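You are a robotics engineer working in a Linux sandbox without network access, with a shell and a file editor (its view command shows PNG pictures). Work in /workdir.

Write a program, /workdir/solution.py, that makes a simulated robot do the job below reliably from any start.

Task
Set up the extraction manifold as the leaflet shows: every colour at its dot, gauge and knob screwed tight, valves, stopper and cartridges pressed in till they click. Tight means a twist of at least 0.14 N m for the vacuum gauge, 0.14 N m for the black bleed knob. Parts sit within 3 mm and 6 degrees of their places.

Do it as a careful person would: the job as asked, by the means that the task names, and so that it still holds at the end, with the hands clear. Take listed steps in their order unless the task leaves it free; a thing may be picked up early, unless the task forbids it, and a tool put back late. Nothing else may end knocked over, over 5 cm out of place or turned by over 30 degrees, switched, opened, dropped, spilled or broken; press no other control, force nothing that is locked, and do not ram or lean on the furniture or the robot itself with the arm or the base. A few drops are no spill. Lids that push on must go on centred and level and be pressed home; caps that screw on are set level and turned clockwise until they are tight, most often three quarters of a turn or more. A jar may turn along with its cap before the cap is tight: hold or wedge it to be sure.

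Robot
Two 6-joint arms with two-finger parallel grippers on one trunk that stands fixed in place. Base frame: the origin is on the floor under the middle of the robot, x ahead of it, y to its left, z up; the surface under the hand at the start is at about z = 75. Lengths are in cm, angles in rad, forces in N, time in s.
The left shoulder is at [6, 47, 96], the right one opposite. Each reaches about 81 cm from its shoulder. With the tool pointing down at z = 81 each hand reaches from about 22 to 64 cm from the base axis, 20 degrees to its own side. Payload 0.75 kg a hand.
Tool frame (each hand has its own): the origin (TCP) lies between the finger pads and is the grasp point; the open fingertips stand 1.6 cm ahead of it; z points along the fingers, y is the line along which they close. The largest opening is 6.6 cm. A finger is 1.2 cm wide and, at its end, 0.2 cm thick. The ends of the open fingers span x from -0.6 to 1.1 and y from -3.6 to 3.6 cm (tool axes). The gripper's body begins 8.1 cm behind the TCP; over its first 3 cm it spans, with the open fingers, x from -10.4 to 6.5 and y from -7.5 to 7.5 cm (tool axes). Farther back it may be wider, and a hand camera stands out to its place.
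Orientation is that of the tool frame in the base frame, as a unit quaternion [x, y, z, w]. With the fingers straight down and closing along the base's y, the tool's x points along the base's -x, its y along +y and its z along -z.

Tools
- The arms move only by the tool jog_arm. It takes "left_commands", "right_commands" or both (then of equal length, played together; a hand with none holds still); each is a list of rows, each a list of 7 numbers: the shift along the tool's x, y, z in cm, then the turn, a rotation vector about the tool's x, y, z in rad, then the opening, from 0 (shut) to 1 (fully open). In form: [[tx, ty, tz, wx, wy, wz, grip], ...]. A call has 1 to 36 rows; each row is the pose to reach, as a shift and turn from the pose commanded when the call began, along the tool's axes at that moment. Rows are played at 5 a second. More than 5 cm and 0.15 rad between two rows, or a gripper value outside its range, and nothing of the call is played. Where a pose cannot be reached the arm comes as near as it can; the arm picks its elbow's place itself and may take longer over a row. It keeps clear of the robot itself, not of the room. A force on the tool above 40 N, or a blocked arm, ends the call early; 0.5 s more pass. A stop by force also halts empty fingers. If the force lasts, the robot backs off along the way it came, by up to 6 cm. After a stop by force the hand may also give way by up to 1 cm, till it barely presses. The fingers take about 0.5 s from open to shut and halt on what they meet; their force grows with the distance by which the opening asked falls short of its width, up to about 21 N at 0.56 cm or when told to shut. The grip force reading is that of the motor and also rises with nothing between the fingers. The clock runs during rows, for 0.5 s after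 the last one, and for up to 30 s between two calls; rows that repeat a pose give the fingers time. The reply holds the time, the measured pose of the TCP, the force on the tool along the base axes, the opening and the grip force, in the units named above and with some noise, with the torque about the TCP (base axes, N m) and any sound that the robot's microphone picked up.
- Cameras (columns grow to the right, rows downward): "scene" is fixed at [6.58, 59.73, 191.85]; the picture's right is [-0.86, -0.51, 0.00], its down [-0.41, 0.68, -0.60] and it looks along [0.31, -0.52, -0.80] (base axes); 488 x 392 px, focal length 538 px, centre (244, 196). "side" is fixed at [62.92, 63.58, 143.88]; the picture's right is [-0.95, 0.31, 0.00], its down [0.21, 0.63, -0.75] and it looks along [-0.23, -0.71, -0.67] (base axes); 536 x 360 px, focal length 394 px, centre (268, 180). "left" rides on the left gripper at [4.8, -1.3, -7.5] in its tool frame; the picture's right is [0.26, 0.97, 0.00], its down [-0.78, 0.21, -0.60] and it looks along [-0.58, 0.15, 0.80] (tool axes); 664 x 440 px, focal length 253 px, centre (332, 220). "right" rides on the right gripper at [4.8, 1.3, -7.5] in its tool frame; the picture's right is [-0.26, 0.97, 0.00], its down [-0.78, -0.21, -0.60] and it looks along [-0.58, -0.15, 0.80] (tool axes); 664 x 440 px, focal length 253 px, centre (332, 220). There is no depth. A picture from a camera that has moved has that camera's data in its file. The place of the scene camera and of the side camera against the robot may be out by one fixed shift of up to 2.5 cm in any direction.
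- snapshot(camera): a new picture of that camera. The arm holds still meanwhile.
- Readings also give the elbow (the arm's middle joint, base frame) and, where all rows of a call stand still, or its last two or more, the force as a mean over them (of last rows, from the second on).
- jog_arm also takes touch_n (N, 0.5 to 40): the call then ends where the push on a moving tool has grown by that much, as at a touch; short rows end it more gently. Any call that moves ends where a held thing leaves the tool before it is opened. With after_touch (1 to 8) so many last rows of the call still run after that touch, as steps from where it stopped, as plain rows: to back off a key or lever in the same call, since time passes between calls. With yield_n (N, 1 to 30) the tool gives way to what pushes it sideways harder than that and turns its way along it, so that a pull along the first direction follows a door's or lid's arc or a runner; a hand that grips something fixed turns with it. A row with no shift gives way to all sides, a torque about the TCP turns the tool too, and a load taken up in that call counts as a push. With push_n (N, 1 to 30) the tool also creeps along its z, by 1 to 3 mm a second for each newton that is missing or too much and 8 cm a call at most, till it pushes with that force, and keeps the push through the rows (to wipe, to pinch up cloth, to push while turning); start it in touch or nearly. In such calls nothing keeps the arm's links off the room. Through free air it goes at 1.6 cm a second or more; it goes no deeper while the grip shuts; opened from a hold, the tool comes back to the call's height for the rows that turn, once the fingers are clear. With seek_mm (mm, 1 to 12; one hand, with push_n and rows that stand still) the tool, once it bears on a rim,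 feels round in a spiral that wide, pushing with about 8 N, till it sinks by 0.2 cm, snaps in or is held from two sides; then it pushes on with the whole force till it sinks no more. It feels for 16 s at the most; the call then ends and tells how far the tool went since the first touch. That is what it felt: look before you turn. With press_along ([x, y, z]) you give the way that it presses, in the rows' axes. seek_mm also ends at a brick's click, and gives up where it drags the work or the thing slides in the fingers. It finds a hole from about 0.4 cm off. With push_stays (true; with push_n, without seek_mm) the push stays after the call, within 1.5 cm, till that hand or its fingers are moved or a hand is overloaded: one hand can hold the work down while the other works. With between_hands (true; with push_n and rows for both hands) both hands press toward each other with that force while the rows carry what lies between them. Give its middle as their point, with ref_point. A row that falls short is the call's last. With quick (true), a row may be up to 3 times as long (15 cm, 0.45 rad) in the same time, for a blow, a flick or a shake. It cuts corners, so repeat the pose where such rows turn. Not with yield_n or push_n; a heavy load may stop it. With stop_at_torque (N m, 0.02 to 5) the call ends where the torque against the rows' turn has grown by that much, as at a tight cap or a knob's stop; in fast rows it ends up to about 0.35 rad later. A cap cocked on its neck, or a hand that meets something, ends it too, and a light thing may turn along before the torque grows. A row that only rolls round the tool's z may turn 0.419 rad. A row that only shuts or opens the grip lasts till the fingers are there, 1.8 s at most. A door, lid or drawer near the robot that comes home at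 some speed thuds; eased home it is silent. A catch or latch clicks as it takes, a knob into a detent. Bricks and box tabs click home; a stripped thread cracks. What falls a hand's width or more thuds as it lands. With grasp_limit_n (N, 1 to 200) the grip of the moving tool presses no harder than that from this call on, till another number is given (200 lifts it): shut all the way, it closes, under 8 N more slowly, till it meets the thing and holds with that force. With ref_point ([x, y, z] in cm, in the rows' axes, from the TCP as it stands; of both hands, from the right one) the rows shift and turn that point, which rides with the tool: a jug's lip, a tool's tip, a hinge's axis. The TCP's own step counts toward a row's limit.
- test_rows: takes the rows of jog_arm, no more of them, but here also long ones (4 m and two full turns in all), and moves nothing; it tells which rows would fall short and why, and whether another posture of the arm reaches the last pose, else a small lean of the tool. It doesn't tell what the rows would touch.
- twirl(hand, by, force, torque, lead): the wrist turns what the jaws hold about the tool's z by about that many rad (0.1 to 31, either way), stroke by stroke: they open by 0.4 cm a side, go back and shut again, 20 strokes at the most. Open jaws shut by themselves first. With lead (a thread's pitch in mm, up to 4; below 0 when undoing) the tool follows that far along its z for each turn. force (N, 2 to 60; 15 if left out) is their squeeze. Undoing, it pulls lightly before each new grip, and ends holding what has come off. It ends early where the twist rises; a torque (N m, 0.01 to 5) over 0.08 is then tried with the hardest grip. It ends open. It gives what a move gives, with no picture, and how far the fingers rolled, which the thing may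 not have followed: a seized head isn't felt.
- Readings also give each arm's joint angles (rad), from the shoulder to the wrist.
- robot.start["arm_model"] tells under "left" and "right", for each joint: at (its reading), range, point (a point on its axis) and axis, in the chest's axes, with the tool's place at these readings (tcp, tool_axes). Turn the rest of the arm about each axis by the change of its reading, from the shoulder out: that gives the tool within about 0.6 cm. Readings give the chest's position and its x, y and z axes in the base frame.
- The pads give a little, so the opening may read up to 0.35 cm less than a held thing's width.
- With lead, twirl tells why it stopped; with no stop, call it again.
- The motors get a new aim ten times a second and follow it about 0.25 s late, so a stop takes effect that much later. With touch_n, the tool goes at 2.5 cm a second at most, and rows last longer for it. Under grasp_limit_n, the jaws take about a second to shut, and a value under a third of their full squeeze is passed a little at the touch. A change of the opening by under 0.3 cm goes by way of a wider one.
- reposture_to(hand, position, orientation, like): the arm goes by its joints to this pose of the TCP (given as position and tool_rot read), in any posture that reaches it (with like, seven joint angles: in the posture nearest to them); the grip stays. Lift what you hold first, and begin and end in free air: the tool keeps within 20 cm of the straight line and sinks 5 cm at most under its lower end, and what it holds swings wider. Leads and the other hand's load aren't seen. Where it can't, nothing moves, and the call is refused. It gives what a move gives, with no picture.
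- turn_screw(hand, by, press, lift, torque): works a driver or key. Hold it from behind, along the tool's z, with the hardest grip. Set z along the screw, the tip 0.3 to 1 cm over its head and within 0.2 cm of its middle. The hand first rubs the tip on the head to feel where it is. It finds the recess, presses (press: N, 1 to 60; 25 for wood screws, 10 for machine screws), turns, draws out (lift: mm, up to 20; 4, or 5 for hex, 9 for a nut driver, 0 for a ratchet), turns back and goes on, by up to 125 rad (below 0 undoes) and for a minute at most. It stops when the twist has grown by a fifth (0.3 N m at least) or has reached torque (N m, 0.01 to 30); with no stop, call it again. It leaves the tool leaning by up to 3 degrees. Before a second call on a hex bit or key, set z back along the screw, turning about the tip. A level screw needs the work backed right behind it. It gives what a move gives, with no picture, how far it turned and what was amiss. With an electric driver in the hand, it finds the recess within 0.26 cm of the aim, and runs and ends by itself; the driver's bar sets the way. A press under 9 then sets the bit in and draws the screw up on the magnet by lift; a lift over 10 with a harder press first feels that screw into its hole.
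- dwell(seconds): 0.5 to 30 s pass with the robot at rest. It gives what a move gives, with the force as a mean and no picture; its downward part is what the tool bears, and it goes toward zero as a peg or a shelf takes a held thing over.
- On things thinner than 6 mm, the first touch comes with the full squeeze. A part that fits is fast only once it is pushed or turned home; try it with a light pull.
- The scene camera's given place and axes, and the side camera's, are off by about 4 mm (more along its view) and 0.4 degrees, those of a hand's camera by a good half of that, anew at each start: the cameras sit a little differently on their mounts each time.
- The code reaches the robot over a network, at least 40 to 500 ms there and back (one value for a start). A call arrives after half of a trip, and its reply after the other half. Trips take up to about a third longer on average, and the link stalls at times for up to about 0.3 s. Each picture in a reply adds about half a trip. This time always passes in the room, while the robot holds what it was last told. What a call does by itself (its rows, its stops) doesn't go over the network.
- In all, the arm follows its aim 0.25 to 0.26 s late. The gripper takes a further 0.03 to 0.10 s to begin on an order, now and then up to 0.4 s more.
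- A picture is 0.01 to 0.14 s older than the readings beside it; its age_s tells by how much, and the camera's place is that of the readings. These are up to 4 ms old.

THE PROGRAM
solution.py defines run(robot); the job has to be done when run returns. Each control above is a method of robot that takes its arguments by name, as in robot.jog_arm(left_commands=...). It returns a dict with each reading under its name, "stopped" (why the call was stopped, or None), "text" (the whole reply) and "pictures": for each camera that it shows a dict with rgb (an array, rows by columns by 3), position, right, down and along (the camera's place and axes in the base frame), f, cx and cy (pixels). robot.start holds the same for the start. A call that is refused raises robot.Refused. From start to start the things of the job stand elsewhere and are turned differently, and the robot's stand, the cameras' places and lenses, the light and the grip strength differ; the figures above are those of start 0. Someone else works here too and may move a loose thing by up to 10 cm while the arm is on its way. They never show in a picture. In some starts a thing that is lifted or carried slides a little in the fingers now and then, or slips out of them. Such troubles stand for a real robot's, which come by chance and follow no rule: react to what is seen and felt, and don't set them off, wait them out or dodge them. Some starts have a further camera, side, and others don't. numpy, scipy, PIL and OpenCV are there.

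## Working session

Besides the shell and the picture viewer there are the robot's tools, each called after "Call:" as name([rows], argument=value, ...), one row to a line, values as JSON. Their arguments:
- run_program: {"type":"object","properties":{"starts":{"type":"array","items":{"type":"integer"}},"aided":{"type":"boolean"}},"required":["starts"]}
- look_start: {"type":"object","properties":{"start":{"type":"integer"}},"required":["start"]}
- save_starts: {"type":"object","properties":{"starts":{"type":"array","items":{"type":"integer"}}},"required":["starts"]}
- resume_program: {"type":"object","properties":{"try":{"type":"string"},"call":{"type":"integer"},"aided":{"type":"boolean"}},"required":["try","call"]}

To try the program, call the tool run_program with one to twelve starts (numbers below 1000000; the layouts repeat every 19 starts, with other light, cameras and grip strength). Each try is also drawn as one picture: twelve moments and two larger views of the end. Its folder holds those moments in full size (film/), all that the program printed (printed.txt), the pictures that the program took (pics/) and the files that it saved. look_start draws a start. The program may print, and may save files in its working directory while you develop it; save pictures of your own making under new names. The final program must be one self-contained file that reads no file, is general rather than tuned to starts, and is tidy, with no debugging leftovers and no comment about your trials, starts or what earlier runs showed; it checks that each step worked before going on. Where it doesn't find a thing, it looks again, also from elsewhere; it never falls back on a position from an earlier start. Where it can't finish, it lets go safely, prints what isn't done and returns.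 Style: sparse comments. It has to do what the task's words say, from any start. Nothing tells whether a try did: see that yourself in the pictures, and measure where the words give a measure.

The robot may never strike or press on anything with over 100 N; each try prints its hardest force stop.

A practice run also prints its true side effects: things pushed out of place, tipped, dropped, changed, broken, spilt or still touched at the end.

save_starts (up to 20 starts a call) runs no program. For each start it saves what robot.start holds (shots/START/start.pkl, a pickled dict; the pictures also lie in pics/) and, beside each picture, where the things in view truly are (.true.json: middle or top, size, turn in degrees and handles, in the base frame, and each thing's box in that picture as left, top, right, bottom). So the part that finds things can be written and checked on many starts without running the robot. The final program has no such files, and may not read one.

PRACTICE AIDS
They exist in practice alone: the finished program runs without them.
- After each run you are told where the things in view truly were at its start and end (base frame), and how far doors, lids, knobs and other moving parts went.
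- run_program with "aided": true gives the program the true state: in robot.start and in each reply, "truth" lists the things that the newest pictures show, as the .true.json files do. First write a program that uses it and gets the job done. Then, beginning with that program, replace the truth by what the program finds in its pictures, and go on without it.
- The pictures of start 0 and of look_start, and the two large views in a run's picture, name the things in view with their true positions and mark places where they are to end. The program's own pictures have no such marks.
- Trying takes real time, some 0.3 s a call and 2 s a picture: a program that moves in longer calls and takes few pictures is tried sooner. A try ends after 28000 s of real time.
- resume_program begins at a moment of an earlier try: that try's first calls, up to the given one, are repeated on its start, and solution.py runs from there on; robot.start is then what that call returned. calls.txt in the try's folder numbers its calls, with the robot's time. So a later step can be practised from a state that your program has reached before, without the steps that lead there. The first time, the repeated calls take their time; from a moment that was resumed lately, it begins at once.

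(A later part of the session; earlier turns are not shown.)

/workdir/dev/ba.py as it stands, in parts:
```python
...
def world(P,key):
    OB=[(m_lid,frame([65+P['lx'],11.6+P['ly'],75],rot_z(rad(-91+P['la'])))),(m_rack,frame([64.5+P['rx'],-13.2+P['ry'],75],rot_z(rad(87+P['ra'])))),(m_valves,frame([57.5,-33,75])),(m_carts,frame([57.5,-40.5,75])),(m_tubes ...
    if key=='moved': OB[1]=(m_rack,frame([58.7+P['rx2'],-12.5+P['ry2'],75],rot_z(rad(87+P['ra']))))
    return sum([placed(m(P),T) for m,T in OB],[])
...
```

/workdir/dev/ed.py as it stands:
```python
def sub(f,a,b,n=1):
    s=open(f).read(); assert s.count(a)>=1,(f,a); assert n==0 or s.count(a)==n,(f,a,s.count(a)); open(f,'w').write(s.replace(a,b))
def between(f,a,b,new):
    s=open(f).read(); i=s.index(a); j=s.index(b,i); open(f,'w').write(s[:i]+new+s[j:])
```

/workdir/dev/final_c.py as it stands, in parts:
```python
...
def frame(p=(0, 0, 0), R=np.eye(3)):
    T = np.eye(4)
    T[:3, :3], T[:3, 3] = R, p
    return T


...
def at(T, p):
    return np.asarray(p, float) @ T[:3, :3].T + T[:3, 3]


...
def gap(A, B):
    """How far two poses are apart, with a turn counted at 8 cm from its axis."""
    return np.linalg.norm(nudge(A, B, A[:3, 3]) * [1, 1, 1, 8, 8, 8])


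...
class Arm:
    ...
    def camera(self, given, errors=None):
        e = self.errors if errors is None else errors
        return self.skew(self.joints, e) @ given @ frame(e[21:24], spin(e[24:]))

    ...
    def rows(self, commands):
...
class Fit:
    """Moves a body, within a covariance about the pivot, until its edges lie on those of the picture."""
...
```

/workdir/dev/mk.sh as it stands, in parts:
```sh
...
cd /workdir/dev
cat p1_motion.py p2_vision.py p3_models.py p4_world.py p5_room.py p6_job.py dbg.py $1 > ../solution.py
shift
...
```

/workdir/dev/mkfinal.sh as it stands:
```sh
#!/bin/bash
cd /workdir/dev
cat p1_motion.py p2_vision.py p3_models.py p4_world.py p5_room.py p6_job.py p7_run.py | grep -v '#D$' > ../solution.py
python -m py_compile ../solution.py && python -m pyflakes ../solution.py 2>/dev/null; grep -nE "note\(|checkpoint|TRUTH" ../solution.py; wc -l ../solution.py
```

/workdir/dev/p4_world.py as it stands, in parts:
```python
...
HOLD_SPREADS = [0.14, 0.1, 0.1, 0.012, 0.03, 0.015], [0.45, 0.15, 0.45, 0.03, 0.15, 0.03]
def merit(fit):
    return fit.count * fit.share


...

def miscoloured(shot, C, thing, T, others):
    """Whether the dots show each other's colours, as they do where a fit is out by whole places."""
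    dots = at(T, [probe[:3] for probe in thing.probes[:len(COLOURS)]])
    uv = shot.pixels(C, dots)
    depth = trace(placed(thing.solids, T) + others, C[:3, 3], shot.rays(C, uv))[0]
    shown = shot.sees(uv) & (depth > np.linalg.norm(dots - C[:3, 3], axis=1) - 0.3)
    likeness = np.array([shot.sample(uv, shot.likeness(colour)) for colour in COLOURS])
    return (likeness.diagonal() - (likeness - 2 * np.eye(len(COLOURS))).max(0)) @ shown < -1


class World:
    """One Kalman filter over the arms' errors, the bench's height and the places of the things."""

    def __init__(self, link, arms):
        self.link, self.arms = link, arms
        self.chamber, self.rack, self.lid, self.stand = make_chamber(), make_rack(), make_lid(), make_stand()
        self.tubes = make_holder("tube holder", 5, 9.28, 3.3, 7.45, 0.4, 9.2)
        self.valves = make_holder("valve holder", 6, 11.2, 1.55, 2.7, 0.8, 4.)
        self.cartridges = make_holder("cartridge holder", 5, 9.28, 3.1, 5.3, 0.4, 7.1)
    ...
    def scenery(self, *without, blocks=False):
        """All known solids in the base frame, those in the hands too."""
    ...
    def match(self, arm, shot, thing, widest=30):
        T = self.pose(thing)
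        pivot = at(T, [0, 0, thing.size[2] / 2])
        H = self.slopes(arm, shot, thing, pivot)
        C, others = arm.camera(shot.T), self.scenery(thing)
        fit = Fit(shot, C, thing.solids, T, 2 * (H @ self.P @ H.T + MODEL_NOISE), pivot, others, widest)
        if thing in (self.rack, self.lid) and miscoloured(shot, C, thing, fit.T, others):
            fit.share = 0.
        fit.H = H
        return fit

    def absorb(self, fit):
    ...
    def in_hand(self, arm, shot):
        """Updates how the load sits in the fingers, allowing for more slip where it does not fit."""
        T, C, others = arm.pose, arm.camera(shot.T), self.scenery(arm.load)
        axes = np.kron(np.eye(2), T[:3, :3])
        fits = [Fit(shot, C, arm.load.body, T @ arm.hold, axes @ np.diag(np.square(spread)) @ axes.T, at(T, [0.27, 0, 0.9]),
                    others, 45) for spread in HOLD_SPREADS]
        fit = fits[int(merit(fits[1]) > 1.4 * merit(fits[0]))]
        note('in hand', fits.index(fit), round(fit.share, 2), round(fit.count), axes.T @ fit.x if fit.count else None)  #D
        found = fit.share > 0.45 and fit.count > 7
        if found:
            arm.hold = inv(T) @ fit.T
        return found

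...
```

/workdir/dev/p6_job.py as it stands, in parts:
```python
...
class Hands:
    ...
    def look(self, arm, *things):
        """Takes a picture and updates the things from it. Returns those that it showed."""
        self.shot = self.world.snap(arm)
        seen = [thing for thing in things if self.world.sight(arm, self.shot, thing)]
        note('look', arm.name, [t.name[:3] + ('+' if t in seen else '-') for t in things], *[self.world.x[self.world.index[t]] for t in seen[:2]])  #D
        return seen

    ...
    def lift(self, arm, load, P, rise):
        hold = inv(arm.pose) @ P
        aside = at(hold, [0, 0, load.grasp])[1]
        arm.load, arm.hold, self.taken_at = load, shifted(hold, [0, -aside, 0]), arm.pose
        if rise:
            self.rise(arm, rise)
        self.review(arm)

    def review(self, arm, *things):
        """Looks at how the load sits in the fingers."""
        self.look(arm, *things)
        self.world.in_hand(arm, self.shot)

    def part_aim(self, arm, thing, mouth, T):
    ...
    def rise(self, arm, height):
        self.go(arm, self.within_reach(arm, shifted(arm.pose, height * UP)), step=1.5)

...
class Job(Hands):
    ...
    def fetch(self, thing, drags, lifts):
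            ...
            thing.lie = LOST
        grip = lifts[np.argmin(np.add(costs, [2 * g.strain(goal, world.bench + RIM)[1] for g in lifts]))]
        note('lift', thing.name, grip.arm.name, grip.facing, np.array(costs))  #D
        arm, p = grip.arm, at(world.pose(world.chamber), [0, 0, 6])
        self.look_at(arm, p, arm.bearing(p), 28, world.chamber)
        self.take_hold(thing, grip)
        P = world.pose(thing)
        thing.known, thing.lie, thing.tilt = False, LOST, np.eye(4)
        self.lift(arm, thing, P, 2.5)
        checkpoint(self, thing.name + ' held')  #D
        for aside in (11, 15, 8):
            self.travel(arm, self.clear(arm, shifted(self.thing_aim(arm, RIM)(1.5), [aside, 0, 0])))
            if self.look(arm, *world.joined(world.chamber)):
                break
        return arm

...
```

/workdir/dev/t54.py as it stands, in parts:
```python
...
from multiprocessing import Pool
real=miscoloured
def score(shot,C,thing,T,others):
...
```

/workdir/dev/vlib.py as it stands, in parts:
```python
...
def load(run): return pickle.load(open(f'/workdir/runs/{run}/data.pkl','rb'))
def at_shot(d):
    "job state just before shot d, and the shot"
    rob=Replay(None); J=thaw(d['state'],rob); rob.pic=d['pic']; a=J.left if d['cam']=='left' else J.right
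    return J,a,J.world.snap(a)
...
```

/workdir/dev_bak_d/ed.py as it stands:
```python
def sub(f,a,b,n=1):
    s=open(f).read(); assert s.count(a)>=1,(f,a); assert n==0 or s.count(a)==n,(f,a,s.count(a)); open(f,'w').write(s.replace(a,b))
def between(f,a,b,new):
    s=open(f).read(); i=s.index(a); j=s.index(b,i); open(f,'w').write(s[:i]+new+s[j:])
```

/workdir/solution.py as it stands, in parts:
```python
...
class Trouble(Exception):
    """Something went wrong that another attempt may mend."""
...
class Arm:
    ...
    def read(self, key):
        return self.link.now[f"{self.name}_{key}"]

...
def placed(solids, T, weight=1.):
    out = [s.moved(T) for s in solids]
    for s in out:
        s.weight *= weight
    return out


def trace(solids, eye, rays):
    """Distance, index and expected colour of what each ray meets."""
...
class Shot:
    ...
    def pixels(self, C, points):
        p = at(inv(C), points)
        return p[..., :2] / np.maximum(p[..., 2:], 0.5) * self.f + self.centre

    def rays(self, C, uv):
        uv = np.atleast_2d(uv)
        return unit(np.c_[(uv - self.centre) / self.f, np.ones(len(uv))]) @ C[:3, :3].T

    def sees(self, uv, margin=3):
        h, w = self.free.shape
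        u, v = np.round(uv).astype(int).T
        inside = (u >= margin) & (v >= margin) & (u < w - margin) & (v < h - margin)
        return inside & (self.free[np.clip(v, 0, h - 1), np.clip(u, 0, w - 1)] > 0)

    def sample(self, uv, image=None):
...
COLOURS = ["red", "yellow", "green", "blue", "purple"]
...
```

View /workdir/tmp/m.png

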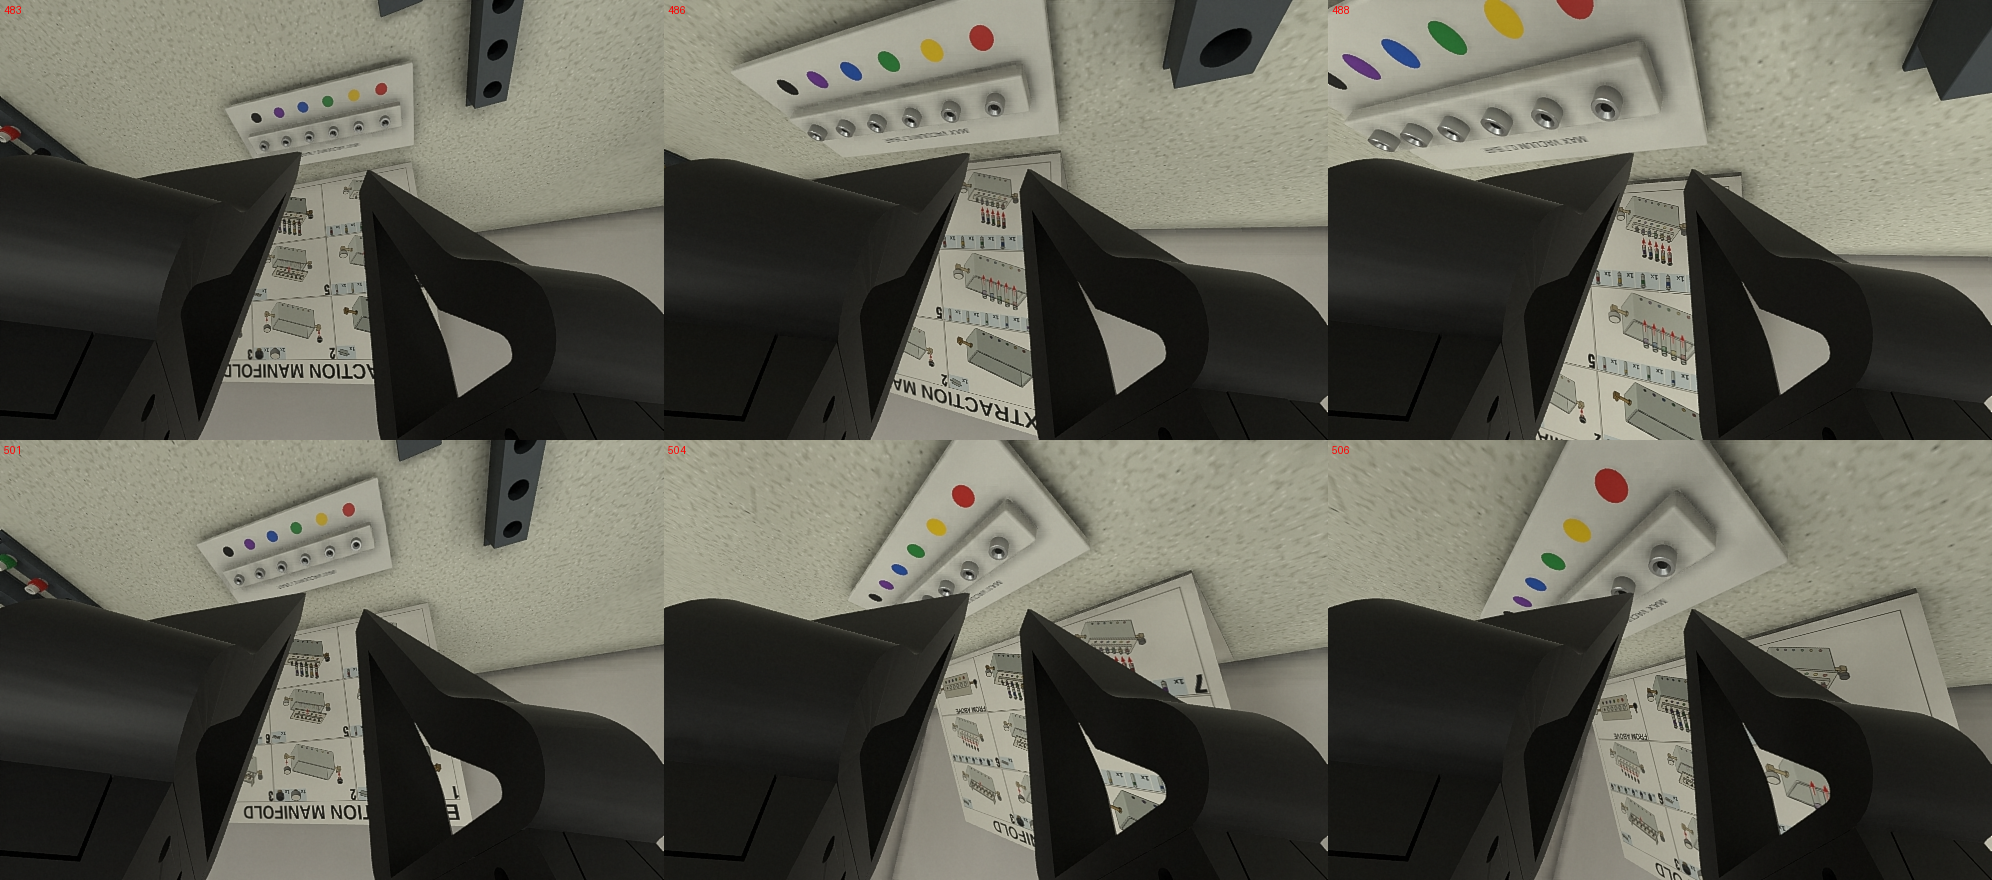

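```bash
cd /workdir/dev; cat > t56.py <<'E'
from vlib import *
import vlib,sys,time,collections
from multiprocessing import Pool
def fits(W,arm,shot):
    T, C, others = arm.pose, arm.camera(shot.T), W.scenery(arm.load)
    axes = np.kron(np.eye(2), T[:3, :3])
    fs = [Fit(shot, C, arm.load.body, T @ arm.hold, axes @ np.diag(np.square(spread)) @ axes.T, at(T, [0.27, 0, 0.9]), others, 45) for spread in HOLD_SPREADS]
    f=fs[int(merit(fs[1]) > 1.4 * merit(fs[0]))]
    return f,miscoloured(shot,C,arm.load,f.T,others)
def one(run):
    D=load(run)['shots']; rows=[]
    for l in open(f'/workdir/runs/{run}/notes.txt'):
        if 'checkpoint' in l and ' held' in l:
            k=int(l.split()[0].split('/')[1])-1
            if k>=len(D): continue
            J,a,shot=at_shot(D[k]); W=J.world
            if a.load is None: continue
            h=a.hold.copy(); f,m=fits(W,a,shot); row=[run,a.load.name,k,round(f.share,2),round(f.count),bool(m)]
            true=f.T
            for d in (1.,1.6,2.4,3.2,-3.2,5):
                a.hold=h@frame([d,0,0]); f,m=fits(W,a,shot)
                row.append('-' if m or not(f.share>.45 and f.count>7) else 'ok' if gap(true,f.T)<.5 else 'WRONG%.2f'%f.share)
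            rows.append(row)
    return rows
if __name__=='__main__':
    with Pool(2) as p: R=sum(p.map(one,sys.argv[1:]),[])
    for r in R: print(*r)
E
time OMP_NUM_THREADS=1 timeout 570 python t56.py $(cd ../runs; ls -d 048_start* 043_start* 047_start*)
```

```text
043_start161 rack 65 0.85 203 False ok ok - - - -
043_start161 lid 111 0.69 92 False - - - - - -
043_start162 rack 64 0.81 196 False ok - - - - -
043_start162 rack 85 0.06 14 False - - - - - -
043_start162 rack 116 0.08 19 False - - - - - -
043_start162 rack 135 0.08 19 False - - - - - -
043_start162 rack 166 0.05 12 False - - - - - -
043_start162 rack 197 0.1 23 False - - - - - -
043_start162 rack 229 0.09 20 False - - - - - -
043_start162 rack 261 0.09 21 False - - - - - -
043_start163 rack 57 0.75 184 False ok ok - - - -
043_start163 lid 102 0.68 97 False ok - - - - -
043_start164 rack 64 0.72 168 False ok ok - - - -
043_start164 lid 111 0.67 90 False - - - - - -
043_start165 rack 58 0.78 199 False ok ok - - - -
043_start165 lid 102 0.67 92 False - - - - - -
043_start166 rack 55 0.65 153 False ok - - - - -
043_start166 lid 103 0.76 131 False ok - - - - -
043_start167 rack 57 0.85 203 False ok ok - - - -
043_start167 lid 108 0.73 96 False - - - - - -
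043_start168 rack 61 0.8 191 False ok ok - - - -
043_start168 lid 112 0.69 83 False - - - - - -
043_start169 rack 57 0.78 198 False ok ok - - - -
043_start169 lid 103 0.72 104 False ok - - - - -
043_start170 rack 60 0.74 177 False ok WRONG0.48 - - - -
043_start170 lid 110 0.8 141 False - - - - - -
043_start171 rack 60 0.78 186 False ok WRONG0.50 - - - -
043_start171 rack 86 0.09 21 False - - - - - -
043_start171 rack 125 0.09 23 False - - - - - -
043_start171 rack 164 0.09 22 False - - - - - -
043_start171 rack 203 0.09 21 False - - - - - -
043_start171 rack 242 0.1 24 False - - - - - -
043_start171 rack 281 0.11 25 False - - - - - -
043_start171 rack 320 0.11 26 False - - - - - -
043_start172 rack 62 0.75 184 False ok - - - - -
043_start172 lid 111 0.78 132 False ok - - - - -
047_start120 rack 33 0.86 216 False ok ok - - - -
047_start120 rack 44 0.85 184 False ok ok - - - -
047_start120 lid 66 0.76 104 False ok - - - - -
047_start120 lid 76 0.71 94 False ok - - - - -
047_start121 rack 24 0.82 205 False ok ok - - - -
047_start121 rack 34 0.77 181 False ok WRONG0.48 - - - -
047_start121 lid 50 0.71 98 False - - - - - -
047_start121 lid 60 0.68 94 False - - - - - -
047_start122 rack 30 0.75 184 False ok - - - - -
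047_start122 rack 42 0.67 155 False ok - - - - -
047_start122 lid 65 0.8 135 False ok - - - - -
047_start123 rack 27 0.74 184 False ok ok - - - -
047_start123 rack 37 0.77 184 False ok - - - - -
047_start123 lid 53 0.68 95 False - - - - - -
047_start123 lid 63 0.7 96 False - - - - - -
047_start124 rack 33 0.74 175 False ok - - - - -
047_start124 rack 45 0.73 180 False ok - - - - -
047_start124 lid 60 0.79 130 False ok - - - - -
047_start125 rack 27 0.85 210 False ok ok - - - -
047_start125 rack 38 0.81 195 False ok ok - - - -
047_start125 rack 49 0.73 174 False ok ok - - - -
047_start125 lid 65 0.72 98 False ok - - - - -
047_start125 lid 76 0.69 96 False ok - - - - -
047_start126 rack 31 0.85 210 False ok ok - - - -
047_start126 lid 48 0.68 94 False ok - - - - -
047_start127 rack 27 0.71 172 False ok ok - - - -
047_start128 rack 27 0.8 198 False ok ok - - - -
047_start128 rack 38 0.78 181 False ok - - - - -
047_start128 lid 55 0.78 134 False ok - - - - -
047_start128 lid 65 0.72 122 False ok - - - - -
047_start129 rack 24 0.83 194 False ok ok - - - -
047_start129 lid 46 0.72 94 False ok - - - - -
048_start173 rack 60 0.72 180 False ok ok - - - -
048_start173 lid 105 0.69 93 False - - - - - -
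048_start174 rack 60 0.79 204 False ok ok - - - -
048_start174 lid 104 0.72 101 False - - - - - -
048_start175 rack 70 0.71 179 False ok ok - - - -
048_start175 lid 117 0.76 129 False ok - - - - -
048_start176 rack 63 0.71 170 False ok - - - - -
048_start176 lid 109 0.79 130 False ok - - - - -
048_start177 rack 60 0.82 197 False ok ok - - - -
048_start177 lid 105 0.73 103 False - - - - - -
048_start178 rack 57 0.86 202 False ok WRONG0.50 - - - -
048_start178 lid 103 0.73 96 False ok - - - - -
048_start179 rack 60 0.81 199 False ok ok - - - -
048_start179 lid 107 0.77 132 False ok - - - - -
048_start180 rack 62 0.85 205 False ok ok - - - -
048_start180 lid 106 0.7 96 False ok - - - - -
048_start181 rack 73 0.73 173 False ok - - - - -
048_start181 lid 118 0.77 128 False ok - - - - -
048_start182 rack 57 0.86 197 False ok ok - - - -
048_start182 lid 104 0.71 91 False - - - - - -
048_start183 rack 64 0.75 178 False ok ok - - - -
048_start183 lid 110 0.7 92 False - - - - - -
048_start184 rack 58 0.78 193 False ok ok - - - -
048_start184 lid 102 0.7 97 False ok - - - - -
real	0m56.475s
user	1m42.427s
sys	0m3.264s
```

```bash
cd /workdir/dev; python - <<'E'
from ed import sub
s=open('p4_world.py').read()
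a=s.index('def miscoloured'); b=s.index('class World:')
open('p4_world.py','w').write(s[:a]+s[b:])
sub('p4_world.py', """        if thing in (self.rack, self.lid) and miscoloured(shot, C, thing, fit.T, others):
            fit.share = 0.
        fit.H = H
        return fit
""", '''        if self.miscoloured(shot, C, thing, fit.T, others):
            fit.share = 0.
        fit.H = H
        return fit

    def miscoloured(self, shot, C, thing, T, others):
        """Whether the dots on the rack or the lid show each other's colours, as where a fit is out by whole places."""
        if thing not in (self.rack, self.lid):
            return False
        dots = at(T, [probe[:3] for probe in thing.probes[:len(COLOURS)]])
        uv = shot.pixels(C, dots)
        depth = trace(placed(thing.solids, T) + others, C[:3, 3], shot.rays(C, uv))[0]
        shown = shot.sees(uv) & (depth > np.linalg.norm(dots - C[:3, 3], axis=1) - 0.3)
        likeness = np.array([shot.sample(uv, shot.likeness(colour)) for colour in COLOURS])
        return (likeness.diagonal() - (likeness - 2 * np.eye(len(COLOURS))).max(0)) @ shown < -1
''')
sub('p4_world.py', """        found = fit.share > 0.45 and fit.count > 7
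        if found:
            arm.hold""", """        found = fit.share > 0.45 and fit.count > 7 and not self.miscoloured(shot, C, arm.load, fit.T, others)
        if found:
            arm.hold""")
sub('p6_job.py', """            self.rise(arm, rise)
        self.review(arm)

    def review(self, arm, *things):
        \"\"\"Looks at how the load sits in the fingers.\"\"\"
        self.look(arm, *things)
        self.world.in_hand(arm, self.shot)
""", """            self.rise(arm, rise)
        return self.review(arm)

    def review(self, arm, *things):
        \"\"\"Looks at how the load sits in the fingers. False where it is not seen there.\"\"\"
        self.look(arm, *things)
        return self.world.in_hand(arm, self.shot)
""")
sub('p6_job.py', """        self.lift(arm, thing, P, 2.5)
""", """        if not self.lift(arm, thing, P, 2.5):
            raise Trouble(f"the {thing.name} is not held by its middle")
""")
E
cd ../runs; for d in */; do if [ -f $d/printed.txt ] && ! grep -q "def drop\|DROP" $d/solution.py 2>/dev/null; then grep -H "slipped" $d/printed.txt | head -2; fi; done | grep -v "^04[67]" | cut -c1-120
```

```text
024_start2//printed.txt:setting the rack in: the rack slipped out of the fingers
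025_start109//printed.txt:screwing on the gauge: the gauge slipped out of the fingers
029_start129//printed.txt:setting the lid on: the lid slipped out of the fingers
029_start129//printed.txt:setting the lid on: the lid slipped out of the fingers
029_start132//printed.txt:setting the rack in: the rack slipped out of the fingers
029_start132//printed.txt:setting the rack in: the rack slipped out of the fingers
029_start135//printed.txt:setting the lid on: the lid slipped out of the fingers
035_start139//printed.txt:setting the lid on: the lid slipped out of the fingers
038_start154//printed.txt:setting the rack in: the rack slipped out of the fingers
043_start162//printed.txt:setting the rack in: the rack slipped out of the fingers
043_start162//printed.txt:setting the rack in: the rack slipped out of the fingers
043_start166//printed.txt:screwing the knob on: the knob slipped out of the fingers
043_start166//printed.txt:setting the rack in: the rack slipped out of the fingers
043_start171//printed.txt:screwing the gauge on: the gauge slipped out of the fingers
043_start171//printed.txt:setting the rack in: the rack slipped out of the fingers
049_start187//printed.txt:setting the rack in: the rack slipped out of the fingers
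049_start191//printed.txt:setting the rack in: the rack slipped out of the fingers
```

```bash
cd /workdir/dev; ./mkfinal.sh; python unused.py; cp ../solution.py final_d.py; diff final_c.py final_d.py; sed -i 's/real=miscoloured//; s/^vlib.miscoloured=.*//' t54.py; OMP_NUM_THREADS=1 timeout 300 python t55.py 048_start181 048_start182; python - <<'E'
from vlib import *
D=load('048_start183')['shots']
for k in (64,110):
    J,a,shot=at_shot(D[k]); print(a.load.name,J.world.in_hand(a,shot)); a.hold=a.hold@frame([3.2,0,0]); print(J.world.in_hand(a,shot))
n=0
for k in range(20,len(D),7):
    J,a,shot=at_shot(D[k])
    if a.load is not None: print(a.load.name,J.world.in_hand(a,shot),end='; ')
E
```

```text
2205 ../solution.py
def run 2198
[]
936,937c936,939
<         fit = Fit(shot, arm.camera(shot.T), thing.solids, T, 2 * (H @ self.P @ H.T + MODEL_NOISE), pivot,
<                   self.scenery(thing), widest)
---
>         C, others = arm.camera(shot.T), self.scenery(thing)
>         fit = Fit(shot, C, thing.solids, T, 2 * (H @ self.P @ H.T + MODEL_NOISE), pivot, others, widest)
>         if self.miscoloured(shot, C, thing, fit.T, others):
>             fit.share = 0.
940a943,953
>     def miscoloured(self, shot, C, thing, T, others):
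>         """Whether the dots on the rack or the lid show each other's colours, as where a fit is out by whole places."""
>         if thing not in (self.rack, self.lid):
>             return False
>         dots = at(T, [probe[:3] for probe in thing.probes[:len(COLOURS)]])
>         uv = shot.pixels(C, dots)
>         depth = trace(placed(thing.solids, T) + others, C[:3, 3], shot.rays(C, uv))[0]
>         shown = shot.sees(uv) & (depth > np.linalg.norm(dots - C[:3, 3], axis=1) - 0.3)
>         likeness = np.array([shot.sample(uv, shot.likeness(colour)) for colour in COLOURS])
>         return (likeness.diagonal() - (likeness - 2 * np.eye(len(COLOURS))).max(0)) @ shown < -1
> 
1006c1019
<         found = fit.share > 0.45 and fit.count > 7
---
>         found = fit.share > 0.45 and fit.count > 7 and not self.miscoloured(shot, C, arm.load, fit.T, others)
1561c1574
<         self.review(arm)
---
>         return self.review(arm)
1564c1577
<         """Looks at how the load sits in the fingers."""
---
>         """Looks at how the load sits in the fingers. False where it is not seen there."""
1566c1579
<         self.world.in_hand(arm, self.shot)
---
>         return self.world.in_hand(arm, self.shot)
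1903c1916,1917
<         self.lift(arm, thing, P, 2.5)
---
>         if not self.lift(arm, thing, P, 2.5):
>             raise Trouble(f"the {thing.name} is not held by its middle")
('chamber', 0, 'none') 15
('chamber', 0, 'ok') 3
('chamber', 1, 'none') 15
('lid', 0, 'ok') 12
('lid', 1, 'ok') 12
('rack', 0, 'ok') 12
('rack', 1, 'ok') 12
rack True
False
lid True
False
rack True; purple tube True; lid True; red valve True; yellow valve True; green valve True; yellow cartridge True; green cartridge True; blue cartridge True; 
```

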